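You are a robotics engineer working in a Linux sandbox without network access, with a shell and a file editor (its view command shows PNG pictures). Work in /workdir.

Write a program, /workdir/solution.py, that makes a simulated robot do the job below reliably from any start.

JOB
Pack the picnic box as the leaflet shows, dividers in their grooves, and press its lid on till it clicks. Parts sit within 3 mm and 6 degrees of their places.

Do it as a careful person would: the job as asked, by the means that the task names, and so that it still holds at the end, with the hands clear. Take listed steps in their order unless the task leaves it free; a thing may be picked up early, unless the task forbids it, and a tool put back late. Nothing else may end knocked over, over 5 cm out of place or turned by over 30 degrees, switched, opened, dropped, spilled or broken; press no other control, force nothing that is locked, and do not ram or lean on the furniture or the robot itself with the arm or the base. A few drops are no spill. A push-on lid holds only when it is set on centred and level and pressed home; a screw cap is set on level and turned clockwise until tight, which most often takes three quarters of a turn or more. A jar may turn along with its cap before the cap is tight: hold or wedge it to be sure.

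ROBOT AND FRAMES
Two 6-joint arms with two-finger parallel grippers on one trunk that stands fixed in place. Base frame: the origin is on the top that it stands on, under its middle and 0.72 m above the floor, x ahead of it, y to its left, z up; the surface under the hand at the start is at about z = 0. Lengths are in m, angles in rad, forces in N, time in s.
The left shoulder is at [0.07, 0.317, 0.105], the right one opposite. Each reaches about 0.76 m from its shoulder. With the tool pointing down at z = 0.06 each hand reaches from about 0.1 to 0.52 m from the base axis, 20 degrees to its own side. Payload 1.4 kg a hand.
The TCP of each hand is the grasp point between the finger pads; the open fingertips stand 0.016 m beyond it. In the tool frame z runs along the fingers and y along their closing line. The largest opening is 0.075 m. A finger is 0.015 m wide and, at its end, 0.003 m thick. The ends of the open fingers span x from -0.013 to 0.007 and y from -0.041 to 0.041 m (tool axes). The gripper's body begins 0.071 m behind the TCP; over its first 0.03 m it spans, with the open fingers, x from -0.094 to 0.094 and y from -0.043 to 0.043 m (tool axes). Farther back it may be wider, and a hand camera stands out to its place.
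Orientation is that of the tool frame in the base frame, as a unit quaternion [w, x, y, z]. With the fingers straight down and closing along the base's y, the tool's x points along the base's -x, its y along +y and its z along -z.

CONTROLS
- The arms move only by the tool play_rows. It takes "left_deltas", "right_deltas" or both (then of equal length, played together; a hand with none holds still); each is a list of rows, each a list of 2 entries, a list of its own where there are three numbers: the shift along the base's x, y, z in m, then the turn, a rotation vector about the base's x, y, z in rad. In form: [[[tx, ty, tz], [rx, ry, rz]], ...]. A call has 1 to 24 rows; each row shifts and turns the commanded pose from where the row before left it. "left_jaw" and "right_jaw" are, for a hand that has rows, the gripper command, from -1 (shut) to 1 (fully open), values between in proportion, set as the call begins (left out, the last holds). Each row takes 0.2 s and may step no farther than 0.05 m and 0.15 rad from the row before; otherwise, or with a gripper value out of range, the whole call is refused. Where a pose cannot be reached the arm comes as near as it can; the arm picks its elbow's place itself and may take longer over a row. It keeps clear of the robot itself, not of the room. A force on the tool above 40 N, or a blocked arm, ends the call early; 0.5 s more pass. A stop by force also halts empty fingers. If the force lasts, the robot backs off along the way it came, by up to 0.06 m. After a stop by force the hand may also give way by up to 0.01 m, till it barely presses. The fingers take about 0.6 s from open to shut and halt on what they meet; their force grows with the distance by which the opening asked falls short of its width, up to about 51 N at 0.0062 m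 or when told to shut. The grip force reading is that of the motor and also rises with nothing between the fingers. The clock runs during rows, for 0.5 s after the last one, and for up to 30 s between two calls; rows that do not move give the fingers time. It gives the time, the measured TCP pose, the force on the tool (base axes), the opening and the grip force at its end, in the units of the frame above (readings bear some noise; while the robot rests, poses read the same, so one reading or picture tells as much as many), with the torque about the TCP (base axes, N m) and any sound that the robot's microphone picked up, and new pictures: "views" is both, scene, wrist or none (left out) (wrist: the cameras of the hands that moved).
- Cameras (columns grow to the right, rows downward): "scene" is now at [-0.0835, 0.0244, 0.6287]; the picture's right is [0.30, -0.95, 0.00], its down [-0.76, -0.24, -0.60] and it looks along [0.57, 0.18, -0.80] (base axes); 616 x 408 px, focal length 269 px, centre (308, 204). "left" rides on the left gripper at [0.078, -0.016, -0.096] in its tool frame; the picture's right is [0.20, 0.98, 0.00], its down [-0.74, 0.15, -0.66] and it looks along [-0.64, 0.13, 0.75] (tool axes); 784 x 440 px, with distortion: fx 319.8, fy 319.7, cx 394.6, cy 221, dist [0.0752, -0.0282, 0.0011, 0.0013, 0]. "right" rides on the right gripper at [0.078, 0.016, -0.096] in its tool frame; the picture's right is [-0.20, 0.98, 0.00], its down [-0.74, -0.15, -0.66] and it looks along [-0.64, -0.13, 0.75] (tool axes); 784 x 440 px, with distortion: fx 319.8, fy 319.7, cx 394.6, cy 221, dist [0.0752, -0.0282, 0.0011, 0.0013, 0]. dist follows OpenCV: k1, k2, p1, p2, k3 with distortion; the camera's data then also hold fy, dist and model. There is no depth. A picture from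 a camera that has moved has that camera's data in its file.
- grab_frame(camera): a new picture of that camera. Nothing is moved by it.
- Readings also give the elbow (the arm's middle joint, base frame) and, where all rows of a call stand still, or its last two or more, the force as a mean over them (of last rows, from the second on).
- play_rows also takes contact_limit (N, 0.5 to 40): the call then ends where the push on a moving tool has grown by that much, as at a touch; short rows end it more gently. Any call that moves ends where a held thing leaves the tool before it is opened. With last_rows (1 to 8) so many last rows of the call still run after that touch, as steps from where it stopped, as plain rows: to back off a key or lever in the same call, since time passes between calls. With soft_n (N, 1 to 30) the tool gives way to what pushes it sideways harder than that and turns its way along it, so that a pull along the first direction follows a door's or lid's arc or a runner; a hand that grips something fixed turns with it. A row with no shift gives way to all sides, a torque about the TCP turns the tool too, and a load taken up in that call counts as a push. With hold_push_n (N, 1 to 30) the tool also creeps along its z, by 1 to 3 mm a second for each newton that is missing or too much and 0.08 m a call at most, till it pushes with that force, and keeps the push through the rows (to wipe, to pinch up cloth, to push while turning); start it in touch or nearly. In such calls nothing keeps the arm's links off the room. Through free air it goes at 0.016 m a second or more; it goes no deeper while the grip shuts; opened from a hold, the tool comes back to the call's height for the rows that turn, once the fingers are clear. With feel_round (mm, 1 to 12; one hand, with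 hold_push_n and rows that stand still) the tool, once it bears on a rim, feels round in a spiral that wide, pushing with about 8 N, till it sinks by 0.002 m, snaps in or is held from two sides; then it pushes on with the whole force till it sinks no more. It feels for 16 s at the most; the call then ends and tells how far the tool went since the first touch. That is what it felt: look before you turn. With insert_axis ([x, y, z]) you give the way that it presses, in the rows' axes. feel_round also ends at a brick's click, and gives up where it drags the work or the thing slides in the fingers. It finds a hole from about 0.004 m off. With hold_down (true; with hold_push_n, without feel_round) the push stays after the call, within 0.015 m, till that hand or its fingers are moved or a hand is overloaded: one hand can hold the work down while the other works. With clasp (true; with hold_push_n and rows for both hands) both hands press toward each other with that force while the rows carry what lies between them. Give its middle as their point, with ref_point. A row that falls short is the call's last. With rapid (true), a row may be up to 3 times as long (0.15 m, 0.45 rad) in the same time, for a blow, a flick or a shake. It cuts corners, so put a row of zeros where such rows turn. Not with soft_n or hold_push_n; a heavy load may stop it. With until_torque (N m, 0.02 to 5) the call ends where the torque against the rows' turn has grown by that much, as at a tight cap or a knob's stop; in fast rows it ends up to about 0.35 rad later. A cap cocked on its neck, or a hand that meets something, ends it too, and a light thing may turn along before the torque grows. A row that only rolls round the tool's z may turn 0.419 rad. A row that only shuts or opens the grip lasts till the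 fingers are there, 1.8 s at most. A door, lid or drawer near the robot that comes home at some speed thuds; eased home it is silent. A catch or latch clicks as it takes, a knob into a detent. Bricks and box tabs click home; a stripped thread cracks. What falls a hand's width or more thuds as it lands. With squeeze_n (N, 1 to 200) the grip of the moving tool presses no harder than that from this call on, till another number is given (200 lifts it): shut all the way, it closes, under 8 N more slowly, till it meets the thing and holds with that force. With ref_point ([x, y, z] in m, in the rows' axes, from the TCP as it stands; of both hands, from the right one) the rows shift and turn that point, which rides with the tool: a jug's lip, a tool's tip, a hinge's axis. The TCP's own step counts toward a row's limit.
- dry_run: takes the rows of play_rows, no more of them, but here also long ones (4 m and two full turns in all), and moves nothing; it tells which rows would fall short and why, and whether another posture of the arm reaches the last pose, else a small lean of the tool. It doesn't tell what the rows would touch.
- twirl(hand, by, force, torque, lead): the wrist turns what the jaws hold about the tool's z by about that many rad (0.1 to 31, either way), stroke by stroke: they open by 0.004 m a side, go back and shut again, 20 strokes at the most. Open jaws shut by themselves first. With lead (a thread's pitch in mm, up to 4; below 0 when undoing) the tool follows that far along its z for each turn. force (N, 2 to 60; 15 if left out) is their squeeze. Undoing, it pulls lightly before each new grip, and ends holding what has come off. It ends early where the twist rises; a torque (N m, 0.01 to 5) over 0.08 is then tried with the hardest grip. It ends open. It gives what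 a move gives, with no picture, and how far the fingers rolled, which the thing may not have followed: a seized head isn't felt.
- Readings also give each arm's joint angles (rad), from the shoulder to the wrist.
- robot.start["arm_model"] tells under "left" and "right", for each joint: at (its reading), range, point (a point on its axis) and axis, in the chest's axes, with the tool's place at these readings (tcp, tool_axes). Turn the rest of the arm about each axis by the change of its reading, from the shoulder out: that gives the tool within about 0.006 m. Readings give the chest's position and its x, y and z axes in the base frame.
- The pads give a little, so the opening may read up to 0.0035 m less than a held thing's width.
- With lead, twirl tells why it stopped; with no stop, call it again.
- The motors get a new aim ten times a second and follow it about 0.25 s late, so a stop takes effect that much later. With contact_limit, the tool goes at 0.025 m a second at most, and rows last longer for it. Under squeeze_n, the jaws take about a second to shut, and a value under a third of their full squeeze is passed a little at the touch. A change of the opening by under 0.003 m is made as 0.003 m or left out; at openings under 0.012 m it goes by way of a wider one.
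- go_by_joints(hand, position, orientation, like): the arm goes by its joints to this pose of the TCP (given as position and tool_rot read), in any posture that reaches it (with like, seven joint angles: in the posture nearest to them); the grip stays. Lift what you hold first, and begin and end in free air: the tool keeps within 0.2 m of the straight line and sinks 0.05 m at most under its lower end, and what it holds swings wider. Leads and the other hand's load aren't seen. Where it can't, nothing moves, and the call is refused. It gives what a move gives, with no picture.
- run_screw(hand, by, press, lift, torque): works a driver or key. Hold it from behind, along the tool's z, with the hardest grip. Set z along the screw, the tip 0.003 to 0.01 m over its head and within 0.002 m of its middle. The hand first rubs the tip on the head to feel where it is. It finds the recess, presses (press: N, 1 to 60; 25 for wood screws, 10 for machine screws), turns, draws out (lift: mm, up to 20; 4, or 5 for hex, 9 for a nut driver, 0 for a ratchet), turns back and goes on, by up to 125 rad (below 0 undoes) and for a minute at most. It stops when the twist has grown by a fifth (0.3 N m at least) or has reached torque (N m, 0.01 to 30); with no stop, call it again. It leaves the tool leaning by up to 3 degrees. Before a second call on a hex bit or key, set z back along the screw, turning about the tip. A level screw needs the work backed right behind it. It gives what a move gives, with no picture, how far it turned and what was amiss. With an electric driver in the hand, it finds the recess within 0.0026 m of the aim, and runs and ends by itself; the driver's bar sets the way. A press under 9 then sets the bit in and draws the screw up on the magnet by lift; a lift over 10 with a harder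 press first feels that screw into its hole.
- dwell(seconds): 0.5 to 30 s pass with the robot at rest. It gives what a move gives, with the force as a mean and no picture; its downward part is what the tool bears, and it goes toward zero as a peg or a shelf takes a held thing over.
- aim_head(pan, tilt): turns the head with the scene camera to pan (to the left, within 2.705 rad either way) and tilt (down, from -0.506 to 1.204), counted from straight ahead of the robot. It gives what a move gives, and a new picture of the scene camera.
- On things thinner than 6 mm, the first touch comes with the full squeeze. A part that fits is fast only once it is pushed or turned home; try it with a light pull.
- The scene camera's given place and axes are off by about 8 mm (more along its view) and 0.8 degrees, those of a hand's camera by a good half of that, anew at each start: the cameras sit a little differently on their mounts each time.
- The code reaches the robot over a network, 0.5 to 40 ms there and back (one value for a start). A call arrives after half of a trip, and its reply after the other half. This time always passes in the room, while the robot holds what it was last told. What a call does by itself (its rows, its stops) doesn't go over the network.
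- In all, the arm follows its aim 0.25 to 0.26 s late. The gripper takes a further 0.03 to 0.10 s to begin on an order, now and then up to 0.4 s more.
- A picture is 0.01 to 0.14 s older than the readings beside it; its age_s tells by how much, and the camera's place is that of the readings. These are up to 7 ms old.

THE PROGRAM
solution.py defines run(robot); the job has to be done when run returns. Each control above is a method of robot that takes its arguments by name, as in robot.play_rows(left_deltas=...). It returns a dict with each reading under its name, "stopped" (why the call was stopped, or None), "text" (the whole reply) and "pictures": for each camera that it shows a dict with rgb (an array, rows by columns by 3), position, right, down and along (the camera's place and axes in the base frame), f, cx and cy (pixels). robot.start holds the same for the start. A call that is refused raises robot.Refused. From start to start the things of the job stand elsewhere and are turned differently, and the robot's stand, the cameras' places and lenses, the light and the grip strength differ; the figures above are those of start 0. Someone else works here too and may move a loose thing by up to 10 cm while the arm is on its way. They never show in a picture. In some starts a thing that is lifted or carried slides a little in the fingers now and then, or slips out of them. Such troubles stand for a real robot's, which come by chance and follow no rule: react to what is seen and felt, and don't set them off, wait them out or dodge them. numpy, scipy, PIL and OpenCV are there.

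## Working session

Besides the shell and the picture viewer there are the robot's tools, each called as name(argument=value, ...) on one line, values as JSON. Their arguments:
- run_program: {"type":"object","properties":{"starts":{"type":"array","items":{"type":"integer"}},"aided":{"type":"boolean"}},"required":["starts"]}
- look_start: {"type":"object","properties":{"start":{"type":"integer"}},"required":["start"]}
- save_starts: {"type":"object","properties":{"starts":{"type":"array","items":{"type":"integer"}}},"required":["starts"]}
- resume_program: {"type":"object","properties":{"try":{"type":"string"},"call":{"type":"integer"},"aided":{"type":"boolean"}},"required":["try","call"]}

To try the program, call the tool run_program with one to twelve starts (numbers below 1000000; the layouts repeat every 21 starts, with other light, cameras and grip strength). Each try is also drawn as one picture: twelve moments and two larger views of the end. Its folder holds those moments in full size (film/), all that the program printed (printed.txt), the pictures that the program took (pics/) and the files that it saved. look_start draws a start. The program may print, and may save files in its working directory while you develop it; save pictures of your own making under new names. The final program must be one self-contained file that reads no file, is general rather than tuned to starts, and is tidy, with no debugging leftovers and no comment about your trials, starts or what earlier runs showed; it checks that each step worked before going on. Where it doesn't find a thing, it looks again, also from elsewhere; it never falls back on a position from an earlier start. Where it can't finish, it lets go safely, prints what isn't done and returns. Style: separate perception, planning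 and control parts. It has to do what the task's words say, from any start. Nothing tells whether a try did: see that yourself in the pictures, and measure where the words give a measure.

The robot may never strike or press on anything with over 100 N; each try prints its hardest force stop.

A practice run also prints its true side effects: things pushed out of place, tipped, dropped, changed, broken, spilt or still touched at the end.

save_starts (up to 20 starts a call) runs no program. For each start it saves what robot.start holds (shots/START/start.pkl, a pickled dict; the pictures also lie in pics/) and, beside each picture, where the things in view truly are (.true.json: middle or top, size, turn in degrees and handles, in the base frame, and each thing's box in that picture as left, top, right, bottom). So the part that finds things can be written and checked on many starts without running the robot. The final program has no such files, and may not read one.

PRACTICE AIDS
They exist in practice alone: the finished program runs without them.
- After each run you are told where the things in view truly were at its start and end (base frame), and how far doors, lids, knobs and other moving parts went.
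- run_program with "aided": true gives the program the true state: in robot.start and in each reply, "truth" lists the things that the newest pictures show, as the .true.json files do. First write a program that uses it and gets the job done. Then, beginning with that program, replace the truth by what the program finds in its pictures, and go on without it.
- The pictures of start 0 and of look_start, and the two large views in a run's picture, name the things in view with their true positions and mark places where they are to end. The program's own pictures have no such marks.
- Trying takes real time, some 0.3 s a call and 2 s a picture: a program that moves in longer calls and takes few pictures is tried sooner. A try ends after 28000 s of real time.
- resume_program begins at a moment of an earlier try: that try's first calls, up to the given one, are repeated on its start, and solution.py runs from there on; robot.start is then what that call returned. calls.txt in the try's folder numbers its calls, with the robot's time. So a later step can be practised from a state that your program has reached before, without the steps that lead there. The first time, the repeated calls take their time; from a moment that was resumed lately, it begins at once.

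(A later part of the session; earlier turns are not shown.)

run_program(starts=[5,10,11,14,18,7], aided=true)

```text
start 5: the program ran to its end; ended at 776 s after 687 calls; force stops 0; side effects: picnic roll1 broken; picnic roll3 broken; picnic cake1 broken; picture: runs/027_start5/film.png
truly, at the start (base frame, m): seaweed rice roll middle [0.221, 0.355, 0.021], turned 28.0 degrees; long divider middle [0.445, -0.325, 0.026], turned -90.0 degrees; short divider middle [0.405, -0.325, 0.026], turned -90.0 degrees; sauce bottle middle [0.498, -0.394, 0.026], turned -116.0 degrees; seaweed rice roll middle [0.184, 0.224, 0.018], turned 80.0 degrees; seaweed rice roll middle [0.255, 0.21, 0.021], turned -90.0 degrees; seaweed rice roll middle [0.141, 0.006, 0.015], turned -156.0 degrees; fluted cup middle [0.092, 0.073, 0.011], turned 175.0 degrees; rice cake middle [0.214, -0.232, 0.022], turned -10.0 degrees; fluted cup middle [0.105, -0.114, 0.011], turned -135.0 degrees; rice cake middle [0.219, -0.304, 0.022], turned -40.0 degrees; omelette slice middle [0.331, -0.309, 0.021], turned 21.0 degrees; omelette slice middle [0.315, -0.445, 0.018], turned 162.0 degrees; snap lid middle [0.385, 0.24, 0.031], turned -90.0 degrees; picnic box middle [0.36, -0.102, 0.019], turned -90.0 degrees; picnic lunch kit board middle [0.35, -0.03, 0.009], turned -90.0 degrees
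truly, at the end (base frame, m): seaweed rice roll middle [0.221, 0.354, 0.021], turned 21.0 degrees; long divider middle [0.445, -0.325, 0.026], turned -90.0 degrees; short divider middle [0.405, -0.325, 0.026], turned -90.0 degrees; sauce bottle middle [0.498, -0.394, 0.026], turned -116.0 degrees; seaweed rice roll middle [0.183, 0.226, 0.018], turned 85.0 degrees; seaweed rice roll middle [0.255, 0.211, 0.021], turned -99.0 degrees; seaweed rice roll middle [0.101, -0.048, 0.015], turned -164.0 degrees; fluted cup middle [0.092, 0.073, 0.011], turned 175.0 degrees; rice cake middle [0.214, -0.232, 0.022], turned -10.0 degrees; fluted cup middle [0.105, -0.114, 0.011], turned -135.0 degrees; rice cake middle [0.219, -0.304, 0.022], turned -40.0 degrees; omelette slice middle [0.331, -0.31, 0.021], turned 20.0 degrees; omelette slice middle [0.315, -0.446, 0.018], turned 163.0 degrees; snap lid middle [0.385, 0.24, 0.031], turned -90.0 degrees; teal class t-shirt middle [0.303, 0.534, 0.032], its own corners (two of the hem, then the upper outer ends) [[0.224, 0.53, 0.001], [0.296, 0.538, 0.001], [0.352, 0.436, 0.001], [0.248, 0.611, 0.001]], the middle of its top edge [0.387, 0.512, 0.005], 21% lying open; picnic box middle [0.36, -0.102, 0.019], turned -90.0 degrees

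start 10: the program ran to its end; ended at 766 s after 678 calls; force stops 0; side effects: picnic roll3 broken; picnic roll4 broken; picture: runs/027_start10/film.png
truly, at the start (base frame, m): seaweed rice roll middle [0.208, 0.358, 0.021], turned -87.0 degrees; long divider middle [0.445, -0.325, 0.026], turned -90.0 degrees; short divider middle [0.405, -0.325, 0.026], turned -90.0 degrees; sauce bottle middle [0.373, -0.33, 0.026], turned 13.0 degrees; seaweed rice roll middle [0.333, 0.386, 0.018], turned 147.0 degrees; seaweed rice roll middle [0.229, 0.207, 0.021], turned 67.0 degrees; seaweed rice roll middle [0.232, 0.145, 0.021], turned -179.0 degrees; fluted cup middle [0.114, -0.012, 0.011], turned -86.0 degrees; rice cake middle [0.184, -0.192, 0.016], turned 41.0 degrees; fluted cup middle [0.152, -0.095, 0.011], turned 103.0 degrees; rice cake middle [0.277, -0.42, 0.022], turned -154.0 degrees; omelette slice middle [0.301, -0.264, 0.021], turned -52.0 degrees; omelette slice middle [0.315, -0.325, 0.021], turned -90.0 degrees; snap lid middle [0.385, 0.24, 0.031], turned -90.0 degrees; picnic box middle [0.36, -0.102, 0.019], turned -90.0 degrees; picnic lunch kit board middle [0.35, -0.03, 0.009], turned -90.0 degrees
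truly, at the end (base frame, m): seaweed rice roll middle [0.209, 0.357, 0.021], turned -95.0 degrees; long divider middle [0.445, -0.325, 0.026], turned -90.0 degrees; short divider middle [0.405, -0.325, 0.026], turned -90.0 degrees; sauce bottle middle [0.373, -0.33, 0.026], turned 13.0 degrees; seaweed rice roll middle [0.332, 0.387, 0.018], turned 149.0 degrees; seaweed rice roll middle [0.229, 0.207, 0.021], turned 65.0 degrees; seaweed rice roll middle [0.233, 0.148, 0.021], turned 173.0 degrees; fluted cup middle [0.114, -0.012, 0.011], turned -86.0 degrees; rice cake middle [0.183, -0.193, 0.016], turned 41.0 degrees; fluted cup middle [0.152, -0.095, 0.011], turned 103.0 degrees; rice cake middle [0.277, -0.421, 0.022], turned -155.0 degrees; omelette slice middle [0.301, -0.264, 0.021], turned -52.0 degrees; omelette slice middle [0.315, -0.325, 0.021], turned -90.0 degrees; snap lid middle [0.385, 0.24, 0.031], turned -90.0 degrees; teal class t-shirt middle [0.303, 0.534, 0.032], its own corners (two of the hem, then the upper outer ends) [[0.224, 0.53, 0.001], [0.296, 0.538, 0.001], [0.352, 0.436, 0.001], [0.248, 0.611, 0.001]], the middle of its top edge [0.387, 0.512, 0.005], 21% lying open; picnic box middle [0.36, -0.102, 0.019], turned -90.0 degrees

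start 11: the program ran to its end; ended at 772 s after 695 calls; force stops 0; side effects: picnic roll3 broken; picnic roll4 broken; picnic cake1 broken; picnic cake2 broken; picture: runs/027_start11/film.png
truly, at the start (base frame, m): seaweed rice roll middle [0.648, 0.646, 0.021], turned -109.0 degrees; long divider middle [0.297, 0.021, 0.026], turned -135.0 degrees; short divider middle [0.269, 0.049, 0.026], turned -135.0 degrees; sauce bottle middle [0.239, 0.064, 0.026], turned 7.0 degrees; seaweed rice roll middle [0.549, 0.663, 0.015], turned -79.0 degrees; seaweed rice roll middle [0.554, 0.515, 0.021], turned -37.0 degrees; seaweed rice roll middle [0.412, 0.406, 0.021], turned -139.0 degrees; fluted cup middle [0.257, 0.483, 0.011], turned 107.0 degrees; rice cake middle [0.142, 0.237, 0.016], turned 121.0 degrees; fluted cup middle [0.222, 0.311, 0.015], turned -35.0 degrees; rice cake middle [0.103, 0.129, 0.022], turned -136.0 degrees; omelette slice middle [0.222, 0.148, 0.021], turned 73.0 degrees; omelette slice middle [0.18, 0.009, 0.021], turned 158.0 degrees; snap lid middle [0.679, 0.45, 0.031], turned -123.0 degrees; flags drawer middle [0.437, -0.414, 0.042], slid to 0.0 (shut 0.0, open 0.22); candles drawer middle [0.437, -0.414, -0.098], slid to 0.0 (shut 0.0, open 0.22)
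truly, at the end (base frame, m): long divider middle [0.297, 0.021, 0.026], turned -135.0 degrees; short divider middle [0.269, 0.049, 0.026], turned -135.0 degrees; sauce bottle middle [0.239, 0.064, 0.026], turned 7.0 degrees; seaweed rice roll middle [0.548, 0.664, 0.015], turned -85.0 degrees; seaweed rice roll middle [0.412, 0.407, 0.021], turned -149.0 degrees; fluted cup middle [0.257, 0.483, 0.011], turned 107.0 degrees; rice cake middle [0.142, 0.238, 0.016], turned 121.0 degrees; fluted cup middle [0.221, 0.312, 0.015], turned -34.0 degrees; rice cake middle [0.102, 0.129, 0.022], turned -136.0 degrees; omelette slice middle [0.223, 0.148, 0.021], turned 74.0 degrees; omelette slice middle [0.18, 0.011, 0.021], turned 159.0 degrees; snap lid middle [0.679, 0.45, 0.031], turned -123.0 degrees; flags drawer middle [0.437, -0.414, 0.042], slid to 0.0 (shut 0.0, open 0.22); picnic box middle [0.395, 0.239, 0.019], turned -135.0 degrees; picnic lunch kit board middle [0.438, 0.297, 0.009], turned -135.0 degrees; cake plate middle [0.556, -0.433, 0.176], turned -45.0 degrees
truly, parts that move: flags drawer slides from 0 (shut) to 220 (open) mm: 0 at the start, 0 to 0 on the way, 0 at the end; candles drawer slides from 0 (shut) to 220 (open) mm: 0 at the start, 0 to 0 on the way, 0 at the end

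start 14: the program ran to its end; ended at 772 s after 700 calls; force stops 0; side effects: picnic roll3 broken; picnic cake1 broken; picnic cake2 broken; picture: runs/027_start14/film.png
truly, at the start (base frame, m): long divider middle [0.297, 0.021, 0.026], turned -135.0 degrees; short divider middle [0.269, 0.049, 0.026], turned -135.0 degrees; sauce bottle middle [0.163, 0.071, 0.026], turned -135.0 degrees; seaweed rice roll middle [0.639, 0.64, 0.021], turned -82.0 degrees; seaweed rice roll middle [0.541, 0.534, 0.021], turned -135.0 degrees; seaweed rice roll middle [0.395, 0.447, 0.021], turned -108.0 degrees; fluted cup middle [0.324, 0.386, 0.017], turned 139.0 degrees; rice cake middle [0.188, 0.286, 0.016], turned -16.0 degrees; fluted cup middle [0.261, 0.346, 0.015], turned -66.0 degrees; rice cake middle [0.105, 0.151, 0.022], turned -165.0 degrees; omelette slice middle [0.162, -0.001, 0.019], turned 73.0 degrees; omelette slice middle [0.238, 0.116, 0.021], turned 90.0 degrees; snap lid middle [0.654, 0.463, 0.031], turned -135.0 degrees; flags drawer middle [0.437, -0.414, 0.042], slid to 0.0 (shut 0.0, open 0.22); candles drawer middle [0.437, -0.414, -0.098], slid to 0.0 (shut 0.0, open 0.22); picnic lunch kit board middle [0.438, 0.297, 0.009], turned -135.0 degrees
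truly, at the end (base frame, m): long divider middle [0.297, 0.021, 0.026], turned -135.0 degrees; short divider middle [0.269, 0.05, 0.026], turned -135.0 degrees; sauce bottle middle [0.163, 0.071, 0.026], turned -135.0 degrees; seaweed rice roll middle [0.395, 0.448, 0.021], turned -102.0 degrees; fluted cup middle [0.324, 0.386, 0.017], turned 139.0 degrees; rice cake middle [0.188, 0.286, 0.016], turned -16.0 degrees; fluted cup middle [0.26, 0.347, 0.015], turned -66.0 degrees; rice cake middle [0.105, 0.151, 0.022], turned -165.0 degrees; omelette slice middle [0.162, -0.003, 0.019], turned 70.0 degrees; omelette slice middle [0.238, 0.116, 0.021], turned 90.0 degrees; snap lid middle [0.654, 0.463, 0.031], turned -135.0 degrees; flags drawer middle [0.437, -0.414, 0.042], slid to 0.0 (shut 0.0, open 0.22); picnic box middle [0.395, 0.239, 0.019], turned -135.0 degrees; picnic lunch kit board middle [0.438, 0.297, 0.009], turned -135.0 degrees; cake plate middle [0.556, -0.433, 0.176], turned -45.0 degrees; candles drawer middle [0.437, -0.414, -0.098], slid to 0.0 (shut 0.0, open 0.22)
truly, parts that move: flags drawer slides from 0 (shut) to 220 (open) mm: 0 at the start, 0 to 0 on the way, 0 at the end; candles drawer slides from 0 (shut) to 220 (open) mm: 0 at the start, 0 to 0 on the way, 0 at the end

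start 18: the program ran to its end; ended at 839 s after 769 calls; force stops 0; side effects: picnic roll1 broken; picnic roll4 broken; picnic cake1 broken; picture: runs/027_start18/film.png
truly, at the start (base frame, m): seaweed rice roll middle [0.67, 0.65, 0.018], turned -149.0 degrees; long divider middle [0.297, 0.021, 0.026], turned -135.0 degrees; short divider middle [0.269, 0.049, 0.026], turned -135.0 degrees; sauce bottle middle [0.163, 0.071, 0.026], turned -135.0 degrees; seaweed rice roll middle [0.438, 0.725, 0.015], turned 77.0 degrees; seaweed rice roll middle [0.559, 0.53, 0.021], turned -16.0 degrees; seaweed rice roll middle [0.356, 0.593, 0.015], turned 151.0 degrees; fluted cup middle [0.389, 0.434, 0.017], turned -118.0 degrees; rice cake middle [0.129, 0.163, 0.022], turned 137.0 degrees; fluted cup middle [0.248, 0.378, 0.011], turned 148.0 degrees; rice cake middle [0.192, 0.443, 0.016], turned -87.0 degrees; omelette slice middle [0.108, 0.022, 0.015], turned 80.0 degrees; omelette slice middle [0.257, 0.104, 0.021], turned -3.0 degrees; snap lid middle [0.654, 0.463, 0.031], turned -135.0 degrees; flags drawer middle [0.437, -0.414, 0.042], slid to 0.0 (shut 0.0, open 0.22); cupcake middle [0.532, -0.409, 0.192]
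truly, at the end (base frame, m): long divider middle [0.297, 0.021, 0.026], turned -135.0 degrees; short divider middle [0.269, 0.05, 0.026], turned -135.0 degrees; sauce bottle middle [0.163, 0.071, 0.026], turned -135.0 degrees; fluted cup middle [0.389, 0.434, 0.017], turned -118.0 degrees; rice cake middle [0.129, 0.163, 0.022], turned 136.0 degrees; fluted cup middle [0.248, 0.378, 0.011], turned 148.0 degrees; omelette slice middle [0.109, 0.021, 0.015], turned 81.0 degrees; omelette slice middle [0.256, 0.104, 0.021], turned -3.0 degrees; snap lid middle [0.654, 0.463, 0.031], turned -135.0 degrees; flags drawer middle [0.437, -0.414, 0.042], slid to 0.0 (shut 0.0, open 0.22); picnic box middle [0.395, 0.239, 0.019], turned -135.0 degrees; picnic lunch kit board middle [0.438, 0.297, 0.009], turned -135.0 degrees; cupcake middle [0.532, -0.409, 0.192]; candles drawer middle [0.437, -0.414, -0.098], slid to 0.0 (shut 0.0, open 0.22); cake plate middle [0.556, -0.433, 0.176], turned -45.0 degrees; moulds drawer middle [0.437, -0.414, -0.238], slid to 0.0 (shut 0.0, open 0.22)
truly, parts that move: flags drawer slides from 0 (shut) to 220 (open) mm: 0 at the start, 0 to 0 on the way, 0 at the end; candles drawer slides from 0 (shut) to 220 (open) mm: 0 at the start, 0 to 0 on the way, 0 at the end; moulds drawer slides from 0 (shut) to 220 (open) mm: 0 at the start, 0 to 0 on the way, 0 at the end

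start 7: the program ran to its end; ended at 746 s after 699 calls; force stops 0; side effects: picnic roll3 broken; picture: runs/027_start7/film.png
truly, at the start (base frame, m): seaweed rice roll middle [0.558, 0.562, 0.021], turned -145.0 degrees; long divider middle [0.297, 0.021, 0.026], turned -135.0 degrees; short divider middle [0.269, 0.049, 0.026], turned -135.0 degrees; sauce bottle middle [0.19, 0.052, 0.026], turned 36.0 degrees; seaweed rice roll middle [0.571, 0.706, 0.015], turned 57.0 degrees; seaweed rice roll middle [0.48, 0.596, 0.015], turned -46.0 degrees; seaweed rice roll middle [0.498, 0.464, 0.021], turned 176.0 degrees; fluted cup middle [0.368, 0.416, 0.017], turned -28.0 degrees; rice cake middle [0.298, 0.364, 0.022], turned -118.0 degrees; fluted cup middle [0.105, 0.15, 0.017], turned 77.0 degrees; rice cake middle [0.164, 0.375, 0.016], turned 145.0 degrees; omelette slice middle [0.249, 0.102, 0.021], turned 78.0 degrees; omelette slice middle [0.352, 0.011, 0.021], turned -116.0 degrees; snap lid middle [0.684, 0.481, 0.031], turned -33.0 degrees; flags drawer middle [0.437, -0.414, 0.042], slid to 0.0 (shut 0.0, open 0.22); candles drawer middle [0.437, -0.414, -0.098], slid to 0.0 (shut 0.0, open 0.22)
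truly, at the end (base frame, m): long divider middle [0.297, 0.021, 0.026], turned -135.0 degrees; short divider middle [0.269, 0.05, 0.026], turned -135.0 degrees; sauce bottle middle [0.189, 0.052, 0.026], turned 36.0 degrees; seaweed rice roll middle [0.571, 0.706, 0.015], turned 57.0 degrees; seaweed rice roll middle [0.507, 0.664, 0.015], turned -35.0 degrees; fluted cup middle [0.368, 0.416, 0.017], turned -28.0 degrees; rice cake middle [0.298, 0.364, 0.022], turned -118.0 degrees; fluted cup middle [0.105, 0.15, 0.017], turned 76.0 degrees; rice cake middle [0.163, 0.375, 0.016], turned 144.0 degrees; omelette slice middle [0.249, 0.102, 0.021], turned 79.0 degrees; omelette slice middle [0.351, 0.011, 0.021], turned -116.0 degrees; snap lid middle [0.684, 0.481, 0.031], turned -33.0 degrees; flags drawer middle [0.437, -0.414, 0.042], slid to 0.0 (shut 0.0, open 0.22); picnic box middle [0.395, 0.239, 0.019], turned -135.0 degrees; picnic lunch kit board middle [0.438, 0.297, 0.009], turned -135.0 degrees; cupcake middle [0.532, -0.409, 0.192]
truly, parts that move: flags drawer slides from 0 (shut) to 220 (open) mm: 0 at the start, 0 to 0 on the way, 0 at the end; candles drawer slides from 0 (shut) to 220 (open) mm: 0 at the start, 0 to 0 on the way, 0 at the end
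```

```bash
cd /workdir; ls; cat solution.py; ls runs | tail -20
```

```text
__pycache__
a.py
b.py
ba0.py
build.py
col.py
dev.py
e.py
fing.py
fit0.py
held.py
jt.py
jw.py
lag.py
lag2.py
ld.py
lg.py
lg.sh
main.py
mont.py
pics
pk.py
probe.py
rd.py
rec.py
rect.py
replay.py
runs
rv.py
shots
smoke.py
snap.py
sol_rec.py
solution.py
src
start0
sub.py
t_fing.py
t_fing2.py
t_log.py
t_plan.py
t_scene.py
tr.py
tune.py
v
viz.py
zm.py
zoom.py
import sys; sys.path.insert(0,'/workdir')
import rec, main as M, numpy as np, pickle
def run(robot):
    out=[];cur=[]
    pick=M.Packer.pick
    def pick2(pk,thing):
        cur[:]=[thing];return pick(pk,thing)
    M.Packer.pick=pick2
    def close(arm,width,squeeze):
        h=arm.hand.name;R=arm.robot;thing=cur[0]
        def go(w,n,**k):
            if w is not None: k[h+'_jaw']=2*w/.075-1
            r=R.play_rows(**{h+'_deltas':[[[0,0,0],[0,0,0]]]*n},**k)
            return (r[h+'_grip_width']*1e3,r[h+'_gripper_force'],bool(r['stopped']),r['clock'])
        n=len({x[1] for x in out});touch=width-.0014
        for k in range(24):
            if n%3==1:
                a=go(width+.004+.0002*k,1,squeeze_n=200);t=touch-(.0008,.0011,.0014)[k%3]
                b=go(t,1);c=go(None,2);m='P3'
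            else:
                a=go(width+.009+.00017*k,1,squeeze_n=200);m=('P1','P2','P1','P4')[k%4];t=width-.0044 if m=='P2' else 0
                b=go(t,1,squeeze_n=2 if m=='P4' else 1)
                c=go(b[0]*1e-3+.0002,2,squeeze_n=200)
            out.append((thing.kind.name,id(thing),k,width*1e3,t*1e3,a,b,c,m));pickle.dump(out,open('exp.pkl','wb'))
        go(width+.012,2,squeeze_n=200)
        thing.packed=True
        raise M.Setback('x')
    M.Arm.close=close
    M.print=lambda *a:None
    M.Planner.next_part=lambda s: next((t for t in s.scene.parts if not t.packed),None)
    up=M.Packer.upcoming
    M.Packer.upcoming=lambda s: next((t for t in s.scene.parts if not t.packed and s.attempts[t]<3),None) if s.scene.box.sure else s.scene.box
    rec.run(robot,only=['roll','cake','omelette'],calls=800,limit=99)
024_start10
024_start11
024_start14
024_start18
024_start5
024_start7
025_start11
025_start18
026_start10
026_start11
026_start14
026_start18
026_start5
026_start7
027_start10
027_start11
027_start14
027_start18
027_start5
027_start7
```

```bash
cd /workdir; cat src/f_control.py
```

```text
# ======================================================================================
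# Control: moving an arm
# ======================================================================================

class Setback(Exception):
    """A step did not work out and has to be begun again."""


class Arm:
    """Moves one hand, and passes on to the scene what the robot reports."""

    STRIDE, SWING, ROWS = 0.04, 0.14, 24
    STICTION = np.array([6, 7, 12, 10, 7, 6]) * 1e-3    # how far a joint's aim may stray before it follows
    SETTLING = (2.2, -1.6, 1.05, -0.5, 0)

    def __init__(self, robot, planner, hand):
        self.robot, self.planner, self.scene, self.hand = robot, planner, planner.scene, hand
        self.command, self.settled = hand.reading, 1
        self.snapped = False    # whether the lid has been heard to snap on while this hand held it

    def _length(self, step):
        return max(norm(step[:3]) / self.STRIDE, norm(step[3:]) / self.SWING)

    def _falls_short(self, reply):
        return any(key.startswith(self.hand.name + " hand") for key in reply)

    def play(self, *readings, still=0, opening=None, **options):
        """Lead the arm through readings, a row or more for each."""
        name, rows = self.hand.name, []
        for start, end in zip((self.command, *readings), readings):
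            step = step_between(start, end)
            count = int(self._length(step)) + 1
            rows += [(step / count).reshape(2, 3).tolist()] * count
        rows += [[[0, 0, 0], [0, 0, 0]]] * still
        if opening is not None:
            options[name + "_jaw"] = float(np.clip(2 * opening / OPEN - 1, -1, 1))
        for first in range(0, len(rows), self.ROWS):
            try:
                reply = self.robot.play_rows(**{name + "_deltas": rows[first:first + self.ROWS]}, **options)
            except self.robot.Refused as refusal:
                self.resume()
                raise Setback(str(refusal))
            self.scene.read(reply)
            self.snapped |= self.hand.held is self.scene.lid and any(word in reply.get("heard", "") for word in ("snap", "click"))
            log("HEARD", reply["heard"]) if "heard" in reply else 0  #DEV
            short = self._falls_short(reply)
            if short and readings:
                self.planner.barred.append((self.hand, self.hand.truth(readings[-1])))
            if short or reply["stopped"]:
                log("STOP", reply["stopped"], [(k, v) for k, v in reply.items() if " hand" in k])  #DEV
                self.resume()
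                raise Setback(reply["stopped"] or "the arm does not reach there")
        self.command = readings[-1] if readings else self.command

    def resume(self):
        """Go on from where the tool has got to."""
        self.command, self.settled = self.hand.reading, 0

    def _reading_for(self, pose):
        reading = self.hand.reading_for(pose)
        if self.hand.linkage.joints(reading)[2] < Linkage.BEND + 0.08:
            self.planner.barred.append((self.hand, pose))
            raise Setback("the arm would be overstretched")
        return reading

    def _rocked(self, reading, amount):
        """A reading with every joint rocked a little, in the way that shifts the fingertips least."""
        linkage = self.hand.linkage
        joints = linkage.joints(reading)
        ways = np.array(list(itertools.product((1,), *[(1, -1)] * 4, (1,)))) * self.STICTION
        way = ways[norm((linkage.tool(joints + ways) - linkage.tool(joints))[:, :3, 3]).argmin()]
        rocked = (joints + amount * way).clip(np.minimum(linkage.LOW, joints), np.maximum(linkage.HIGH, joints))
        return linkage.tool(rocked) @ inverse(linkage.tool(joints)) @ reading

    def slide(self, *poses, settle=True, **options):
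        """Go straight through true poses. Rocking the joints on the way keeps their friction from holding them back."""
        way = [self.command]
        for pose in poses:
            start, step = way[-1], step_between(way[-1], self._reading_for(pose))
            count = max(int(max(norm(step[:3]) / (9 * MM), norm(step[3:]) / 0.07)) + 1, min(len(poses), 2))
            way += [stepped(start, step * k / count) for k in range(1, count + 1)]
        amounts = [1.6 * (-1) ** k for k in range(len(way) - 2, 0, -1)] + list(self.SETTLING if settle else [0])
        self.play(*map(self._rocked, way[1:] + way[-1:] * len(self.SETTLING), amounts), **options)
        lag = step_between(self.command, self.hand.reading)
        log("   slide", lag * 1e3, self.hand.force)  #DEV
        if settle and (norm(lag[:3]) < 2.5 * MM or self.settled == 0):
            self.settled += 1
            self.command = stepped(self.command, lag / min(self.settled, 6))

    def miss(self, pose, lever=25 * MM):
        """How far the worst of the points within a lever's length of the pads is from where it should be."""
        step = step_between(self.hand.pose @ shift(*BITE), pose @ shift(*BITE))
        return max(norm(step[:3]), lever * norm(step[3:]))

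    def steer(self, goal, tolerance, lever=25 * MM, rounds=3, watch=(), **options):
        """Slide to a goal, which each look refines, until the tool is seen within the tolerance of it."""
        for _ in range(rounds):
            self.slide(goal(), **options)
            self.look(*watch)
            log("   miss", step_between(self.hand.pose, goal()) * 1e3)  #DEV
            if self.miss(goal(), lever) < tolerance:
                return
        if self.miss(goal(), lever) > tolerance + 3 * MM:
            raise Setback("the hand does not get where it should")

    def lowest(self, pose):
        """The height of the lowest point of the gripper, or of what it holds, at a tool pose."""
        return carry(pose, load_points(self.hand))[:, 2].min()

    def above(self, pose):
        """A pose raised clear of everything on the table, with the wrist bent no further than it can."""
        linkage = self.hand.linkage
        reading = self.hand.reading_for(raised(self.hand, pose, max(self.planner.cruise() - self.lowest(pose), 0)))
        joints = linkage.joints(reading)
        eased = np.r_[joints[:3], joints.clip(linkage.LOW + 0.03, linkage.HIGH - 0.03)[3:]]
        return self.hand.truth(linkage.tool(eased) @ inverse(linkage.tool(joints)) @ reading)

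    def rise(self):
        if self.lowest(self.hand.pose) < self.planner.cruise() - 8 * MM:
            self.slide(self.above(self.hand.pose), settle=False)
        if self.lowest(self.hand.pose) < self.planner.cruise() - 14 * MM:
            self.resume()
            self.slide(self.above(self.hand.pose))

    def reaches(self, *poses):
        """Ask the robot whether it would travel to a true pose and slide on to others; if not, the last is barred."""
        self.rise()
        readings = [self.hand.reading_for(pose) for pose in poses]
        way = [self.command, *self.planner.route(self.hand, self.hand.reading, readings[0])[5::5], *readings[1:]]
        rows = [step_between(start, end).reshape(2, 3).tolist() for start, end in zip(way, way[1:])]
        reply = self.robot.dry_run(**{self.hand.name + "_deltas": rows})
        if self._falls_short(reply):
            log("BARRED", reply["text"][:130])  #DEV
            self.planner.barred.append((self.hand, poses[-1]))
        return not self._falls_short(reply)

    def travel(self, pose, opening=None):
        """Go over everything on the table to a true pose."""
        self.rise()
        way, kept = self.planner.route(self.hand, self.hand.reading, self._reading_for(pose)), [self.command]
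        for reading, after in zip(way[1:], way[2:]):
            if self._length(step_between(kept[-1], after)) >= 1:
                kept.append(reading)
        self.play(*kept[1:], way[-1], still=1, opening=opening)
        log("   travel", step_between(self.hand.pose, pose) * 1e3)  #DEV

    def look(self, *watch):
        """Take a picture, which has to show the watched things."""
        self.scene.observe(self.hand.name, self.robot.grab_frame(camera=self.hand.name)["pictures"][self.hand.name])
        self.expect(*watch)

    def expect(self, *things):
        for thing in things:
            if not self.scene.shows(thing):
                if thing is not self.hand.held:
                    self.scene.lose(thing)
                raise Setback("the %s is not where it was" % thing.kind.name)

    def close(self, width, squeeze):
        """Shut the fingers on something of a width: with a force, or else step by step until it is slightly dented."""
        if squeeze:
            return self.play(still=1, opening=0, squeeze_n=squeeze)
        for dent in (-0.6, 3.2, 6.3, 9.4):
            with contextlib.suppress(Setback):      # food that gives is easily mistaken for food that has gone
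                self.play(still=2, opening=width - dent * MM, squeeze_n=200)
            log(" dent", dent, self.hand.width * 1e3, self.hand.grip)  #DEV
            if dent > 0 and (self.hand.grip > 1.2 or self.holds(width)):
                return

    def holds(self, width):
        """Whether the fingers bear on something of about this width."""
        forces = [self.hand.grip]
        while np.mean(forces) < 1.2 and len(forces) < 3:
            with contextlib.suppress(Setback):
                self.play(still=1)
            forces.append(self.hand.grip)
        log(" holds", self.hand.width * 1e3, width * 1e3, forces)  #DEV
        return np.mean(forces) > 0.5 and 0.5 * width < self.hand.width < 1.2 * width + 3 * MM


# ======================================================================================
# Control: the job
# ======================================================================================

class Packer:
    """Packs the parts one by one, and checks each step by sight or touch."""

    ATTEMPTS = 12

    def __init__(self, robot):
        self.robot, self.scene = robot, Scene(robot.start)
        self.planner = Planner(self.scene)
        self.arms = {hand: Arm(robot, self.planner, hand) for hand in self.planner.hands}
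        self.attempts, self.placings = Counter(), Counter()
        self.reviews, self.reviewed = 0, False
        self.since = 0      # the count of pictures when the last review began
        self.move, self.unseen = None, 0
        self.gaze = robot.start["head pan, tilt"]

    @property
    def closed(self):
        return any(arm.snapped for arm in self.arms.values())

    def run(self):
        self.scene.observe("scene", self.robot.start["pictures"]["scene"])
        self.finish()

    def finish(self):
        while (thing := self.upcoming()) and self.attempts[thing] < self.ATTEMPTS:
            checkpoint(self, thing)  #DEV
            self.attempts[thing] += 1
            try:
                self.advance(thing)
            except Setback as setback:
                print("Setback with the %s: %s" % (thing.kind.name, setback))
                log("SETBACK", setback)  #DEV
        self.withdraw()
        undone = [t.kind.name for t in self.scene.parts if not t.packed or self.planner.misfit(t) > 1]
        undone += ["lid"] * (not self.closed)
        print("Not done: " + ", ".join(undone) if undone else "The box is packed and its lid has clicked home.")

    def leeway(self, thing):
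        """The share of the tolerance that a part may use up: little at first, more once it has been set right."""
        return max(min(0.5 + 0.17 * self.placings[thing], 1.2), 0.95 * (self.reviews > 0))

    def upcoming(self):
        """The thing to deal with next; the box itself stands for a look at it from both sides."""
        scene = self.scene
        held = [hand.held for hand in self.arms if hand.held]
        if held or self.closed:
            return None if self.closed else held[0]
        part = self.planner.next_part()
        if not scene.box.sure or not (part or self.reviewed):
            return scene.box
        return part or scene.lid

    def advance(self, thing):
        """Bring a thing one stage nearer to where it belongs."""
        self.steady()
        if thing is self.scene.box:
            return self.review()
        self.locate(self.scene.box)
        if not isinstance(thing.parent, Hand):
            self.locate(thing)
            packable = thing.parent is self.scene.box and thing.kind is not LID
            if packable and (self.verified(thing) or not self.mendable(thing)):
                log("PACKED", thing.kind.name, "%.2f" % self.planner.misfit(thing))  #DEV
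                thing.packed = True
                return
            self.pick(thing)
            self.reviewed &= thing.kind is LID or self.reviews > 2
        self.scene.focus, arm = thing, self.arms[thing.parent]
        if self.move.spot is not None or self.unseen > 1 or not self.planner.set_down(arm.hand, self.planner.delivery(thing), self.move.width):
            self.set_aside(arm)
        elif thing.kind in DIVIDERS:
            self.insert(arm)
        elif thing.kind is LID:
            self.cover(arm)
        else:
            self.put(arm, lambda: self.planner.delivery(thing), self.scene.box)

    def steady(self):
        """Make sure that what should be in a hand still is, and that both hands are clear of the table's things."""
        for hand, arm in self.arms.items():
            if hand.held:
                arm.play(still=3)
            if hand.held and not arm.holds(hand.girth):
                arm.look()
                if not self.scene.shows(hand.held) or hand.held.kind.squeeze:
                    print("The %s has slipped out of the fingers." % hand.held.kind.name)
                    self.scene.lose(hand.held)
                    arm.play(still=2, opening=min(hand.girth + 20 * MM, OPEN))
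            arm.rise()

    def withdraw(self):
        """Set down whatever is still held, and draw both hands back."""
        for hand, arm in self.arms.items():
            steps = [] if self.closed else [self.steady, lambda: hand.held and self.set_aside(arm)]
            for step in steps + [lambda: hand.held and self.lower(arm), lambda: arm.travel(self.planner.parking(hand))]:
                with contextlib.suppress(Setback):
                    step()

    # ---- looking ----------------------------------------------------------------------

    def overview(self, sideways=0.0, down=0.0):
        reply = self.robot.aim_head(pan=self.gaze[0] + sideways, tilt=min(self.gaze[1] + down, 1.2))
        self.scene.read(reply)
        self.scene.observe("scene", reply["pictures"]["scene"])

    def make_way(self, arm, point):
        """Draw the other arm back if it stands near a point."""
        for other in self.arms.values():
            if other is not arm and self.planner.crowds(other.hand, arm.hand, point):
                other.travel(self.planner.parking(other.hand, point))

    def inspect(self, point, across=np.zeros(3), distance=0.07):
        """Look at a point with the hand that reaches it best, across a direction if one is given."""
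        for _ in range(12):
            hand, pose = self.planner.viewpoint(point, across, distance)
            arm = self.arms[hand]
            self.make_way(arm, point)
            if arm.reaches(pose):
                break
        else:
            raise Setback("no hand gets a view of it")
        arm.travel(pose, opening=None if hand.held or hand.width > 20 * MM else OPEN)
        arm.look()
        return arm

    def review(self):
        """Look at the box from its long side and its short side, and note which parts are still in their places."""
        box = self.scene.box
        self.locate(box)
        packed, self.since = [thing for thing in self.scene.parts if thing.packed], self.scene.count
        for thing in packed:
            thing.packed = not thing.kind.small
        try:
            for axis in (0, 1) if packed else (1,):
                self.inspect(box.middle, box.pose[:3, axis], 0.09)
        finally:
            for thing in packed:
                thing.packed = thing.seen > self.since and self.planner.misfit(thing) < 0.95
        self.reviewed = len(packed) == len(self.scene.parts)
        self.reviews += self.reviewed
        log("REVIEW", " ".join("%.2f" % self.planner.misfit(t) + "?" * (t.seen <= self.since) for t in packed))  #DEV

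    def mendable(self, thing):
        """Whether a part that is off its place can be taken out again."""
        return self.attempts[thing] < self.ATTEMPTS - 2 and self.planner.choose(thing) is not None

    def verified(self, thing):
        """Whether a part in the box is in its place; if that is in doubt, it is looked at from two sides."""
        for axis in (0, 1):
            if thing.seen <= self.since or self.leeway(thing) < self.planner.misfit(thing) < 3:
                self.inspect(thing.middle, thing.pose[:3, axis] if thing.kind in DIVIDERS else self.scene.box.pose[:3, axis])
        if thing.lost:
            raise Setback("it is not where it was put")
        return self.planner.misfit(thing) <= self.leeway(thing)

    def lookouts(self, thing):
        """Look ever more widely for a thing, pausing after each look."""
        yield
        if thing.parent:
            yield self.inspect(thing.middle, thing.pose[:3, 0])
        yield self.overview()
        if thing.known:
            yield self.inspect(thing.middle, distance=0.1)
        for hand, arm in self.arms.items():
            arm.travel(self.planner.parking(hand))
        for sideways, down in ((0, 0), (0.5, -0.15), (-0.6, 0), (0, 0.25)):
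            yield self.overview(sideways, down)
        for point in self.planner.beats(thing):
            with contextlib.suppress(Setback):
                self.inspect(point, distance=0.1)
            yield

    def locate(self, thing):
        """Find a thing and confirm it from close by."""
        self.scene.focus = thing
        for _ in self.lookouts(thing):
            if not thing.lost and not thing.sure:
                count = self.scene.count
                for axis in (0, 1):
                    if not thing.sure:
                        self.inspect(thing.middle, np.zeros(3) if thing.kind.small and not axis else thing.pose[:3, axis])
                if thing.seen > count:
                    thing.sure = True
                else:
                    self.scene.refute(thing)
                    if thing.kind.small and self.planner.next_part() is not thing:
                        raise Setback("it was something else")
            if not thing.lost:
                return
        self.scene.phantoms.clear()
        self.scene.unsearched[:] = 1
        self.attempts[thing] += self.ATTEMPTS // 3
        raise Setback("the %s is not to be found" % thing.kind.name)

    # ---- taking -----------------------------------------------------------------------

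    def approach(self, thing):
        """Hover over a thing, ready for the best grip on it as it is seen from there."""
        prefer = None
        for _ in range(40):
            move = self.planner.choose(thing, prefer)
            if move is None:
                break
            arm, pose = self.arms[move.hand], thing.pose @ move.tool
            if prefer and prefer[0] is arm.hand and arm.miss(arm.above(pose), 0.06) < 25 * MM:
                if arm.reaches(arm.above(pose), pose):
                    return arm, move
                continue
            log("pick", thing.kind.name, move.hand.name, np.array(move.cost) * (1, 1e3), thing.middle * 1e3, "tilt %.0f" % (np.arccos(-(thing.pose @ move.tool)[2, 2]) / DEG), move.spot is None)  #DEV
            self.make_way(arm, thing.middle)
            if arm.reaches(arm.above(pose), pose):
                arm.travel(arm.above(pose), move.opening)
                arm.look(thing)
                prefer = move.hand, pose
        self.planner.barred.clear()
        thing.sure = False
        raise Setback("no grip reaches it")

    def pick(self, thing):
        arm, move = self.approach(thing)
        height = carry(thing.pose, thing.kind.points)[:, 2].max() + 7 * MM - arm.lowest(thing.pose @ move.tool)
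        arm.steer(lambda: raised(arm.hand, thing.pose @ move.tool, np.clip(height, 10 * MM, 40 * MM)), 3 * MM,
                  watch=[thing], opening=move.opening)
        arm.steer(lambda: thing.pose @ move.tool, 1.8 * MM)
        arm.close(move.width, thing.kind.squeeze)
        if not arm.holds(move.width):
            arm.play(still=3, opening=move.opening)
            self.scene.lose(thing)
            raise Setback("the fingers did not close on it")
        self.scene.take(arm.hand, thing, inverse(move.tool), move.width)
        self.move, self.unseen = move, 0
        arm.rise()

    # ---- setting down -----------------------------------------------------------------

    def bring(self, arm, target, parent):
        """Carry the held thing to above a target; gives a function for the tool's pose there, and the room it has."""
        thing = arm.hand.held

        def goal(offset=np.eye(4)):
            return target() @ choice[0] @ offset @ inverse(thing.local)

        self.make_way(arm, target()[:3, 3])
        while choice := self.planner.set_down(arm.hand, target(), self.move.width):
            if arm.reaches(arm.above(goal()), goal()):
                break
        else:
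            raise Setback("it cannot be set down as it is held")
        log("bring room", choice[1] * 1e3)  #DEV
        arm.travel(arm.above(goal()))
        arm.look(*[parent] * bool(parent))
        if not self.scene.shows(thing) and self.unseen < 2:
            self.unseen += 1
            raise Setback("it is not seen in the fingers")
        return goal, choice[1]

    def release(self, arm, parent, opening):
        thing = arm.hand.held
        arm.play(still=2, opening=max(opening, arm.hand.width + 3.2 * MM))
        self.scene.leave(arm.hand, parent, self.planner.place(thing)[2, 3] if parent else self.scene.level(thing.middle))
        self.placings[thing] += parent is not None
        arm.rise()
        if thing.kind in DIVIDERS:
            arm = self.inspect(thing.middle, thing.pose[:3, 0])
        else:
            arm.look()
        arm.expect(thing)
        log("DONE", thing.kind.name, "%.2f" % self.planner.misfit(thing), self.planner.error(thing))  #DEV

    def put(self, arm, target, parent):
        goal, room = self.bring(arm, target, parent)
        if parent is None and not self.planner.vacant(arm.hand.held, target()):
            raise Setback("something lies on the spot")
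        if parent:
            arm.steer(lambda: shift(z=35 * MM) @ goal(), 1.2 * MM, watch=[parent])
        arm.steer(goal, (1.2 if parent else 2.5) * MM, rounds=2)
        self.release(arm, parent, min(self.move.width + 2 * np.clip(room, 1.2 * MM, 6 * MM), OPEN))

    def set_aside(self, arm):
        """Set the held thing down on a free spot, to be taken again in a better grip."""
        spot, hand = self.move.spot, arm.hand
        if spot is None or not self.planner.vacant(hand.held, spot) or not self.planner.set_down(hand, spot, self.move.width):
            spot = self.move.spot = self.planner.refuge(hand, self.move.width)
        if spot is None:
            raise Setback("there is no free spot for it")
        self.put(arm, lambda: spot, None)

    def lower(self, arm):
        """Lower the held thing where it is until it touches, and let go."""
        with contextlib.suppress(Setback):
            arm.slide(shift(z=-arm.lowest(arm.hand.pose)) @ arm.hand.pose, settle=False, contact_limit=4)
        self.release(arm, None, OPEN)

    def square(self, arm):
        """Press the held divider on the box's floor in a light grip, so that it sits square in the fingers."""
        thing, box = arm.hand.held, self.scene.box
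        ratings = [self.planner.set_down(arm.hand, pose, self.move.width) for pose in self.planner.stands(thing)]
        side = np.argmin([rating[2] if rating else np.inf for rating in ratings])
        goal, _ = self.bring(arm, lambda: self.planner.stands(thing)[side], box)
        arm.steer(lambda: goal(shift(z=14 * MM)), 2 * MM, watch=[box])
        arm.slide(goal(shift(z=-3 * MM)), settle=False, opening=0, squeeze_n=5)
        arm.close(self.move.width, thing.kind.squeeze)
        arm.look()
        self.scene.seat(arm.hand, FLOOR)
        log("   seated", twist_of(arm.hand.held.local @ self.move.tool) * 1e3, arm.hand.force)  #DEV

    def insert(self, arm):
        """Feel the far end into its groove and push it home along the box, then feel the near end down into its own."""
        thing, box = arm.hand.held, self.scene.box
        self.square(arm)
        goal, _ = self.bring(arm, lambda: self.planner.place(thing), box)
        half, near = thing.kind.half[0], -np.sign((goal() @ thing.local)[:3, 0] @ box.pose[:3, :2].sum(1))

        def stage(height, back, dip=7, far_side=0, near_side=0):
            """The tool's pose for the near end's height, the far end's dip and either end's sidestep, in mm."""
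            end = shift(near * half)
            slant = turn(2, near * (near_side - far_side) * MM / half / 2) @ turn(1, -near * dip * MM / half / 2)
            return goal(shift(near * back * MM, near_side * MM, height * MM) @ end @ slant @ inverse(end))

        def offset():
            """How far the divider's middle is from its place, back towards the near end and up."""
            there = inverse(goal() @ thing.local) @ thing.pose
            return near * there[0, 3], there[2, 3]

        arm.steer(lambda: stage(34, 9), 1.5 * MM, half, watch=[box, thing])
        arm.steer(lambda: stage(25, 9), 0.9 * MM, half)
        for sway, home in ((1.2, 2.2), (2, 2.8), (3, 3.4)):
            first = 5 if thing.kind is LONG_DIVIDER else 7.5
            ways = zip((first, first - 1, first - 2, first - 3, first - 4, 0, -1), sway * np.array([0, 1, -1, 1, -1, 0.4, 0]))
            arm.slide(*[stage(25, back, 7, side, side / 2) for back, side in ways])
            self.scene.jostle()
            arm.look()
            log("   home", np.array(offset()) * 1e3, self.planner.error(thing))  #DEV
            if offset()[0] < home * MM:
                break
        else:
            raise Setback("it has not found its first groove")
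        arm.steer(lambda: stage(24, -0.6, 5), 0.9 * MM, half, rounds=2)
        ways = zip((22, 21, 20, 19, 18, 15), (0, 1.2, -1.2, 1.8, -1.8, 0))
        arm.slide(*[stage(height, -0.5, 2, 0, side) for height, side in ways])
        for _ in range(2):
            self.scene.jostle()
            arm.look()
            log("   in", np.array(offset()) * 1e3, self.planner.error(thing), arm.hand.force)  #DEV
            if arm.hand.force[2] > 6 and offset()[1] > 9 * MM:
                raise Setback("it has not found its second groove")
            arm.slide(stage(-1, 0, 0))
        self.release(arm, box, 15 * MM)

    def cover(self, arm):
        """Set the lid on, centred and level, and press it ever harder until it snaps."""
        lid, box = arm.hand.held, self.scene.box
        goal, _ = self.bring(arm, lambda: self.planner.place(lid), box)
        arm.steer(lambda: goal(shift(z=24 * MM)), 1.5 * MM, 0.1, watch=[box])
        arm.steer(lambda: goal(shift(z=13 * MM)), 1 * MM, 0.1)
        seat = goal()
        arm.slide(shift(z=2 * MM) @ seat)
        for depth in range(3, 28, 4):
            if not arm.snapped and arm.hand.force[2] < 28:
                arm.play(arm.hand.reading_for(shift(z=-depth * MM) @ seat), still=2)
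                log("   press", depth, arm.hand.force)  #DEV
        arm.slide(seat, settle=False)
        if not arm.snapped:
            self.scene.jostle()
            raise Setback("it has not snapped on")
        self.release(arm, box, self.move.width + 16 * MM)


def run(robot):
    Packer(robot).run()
```

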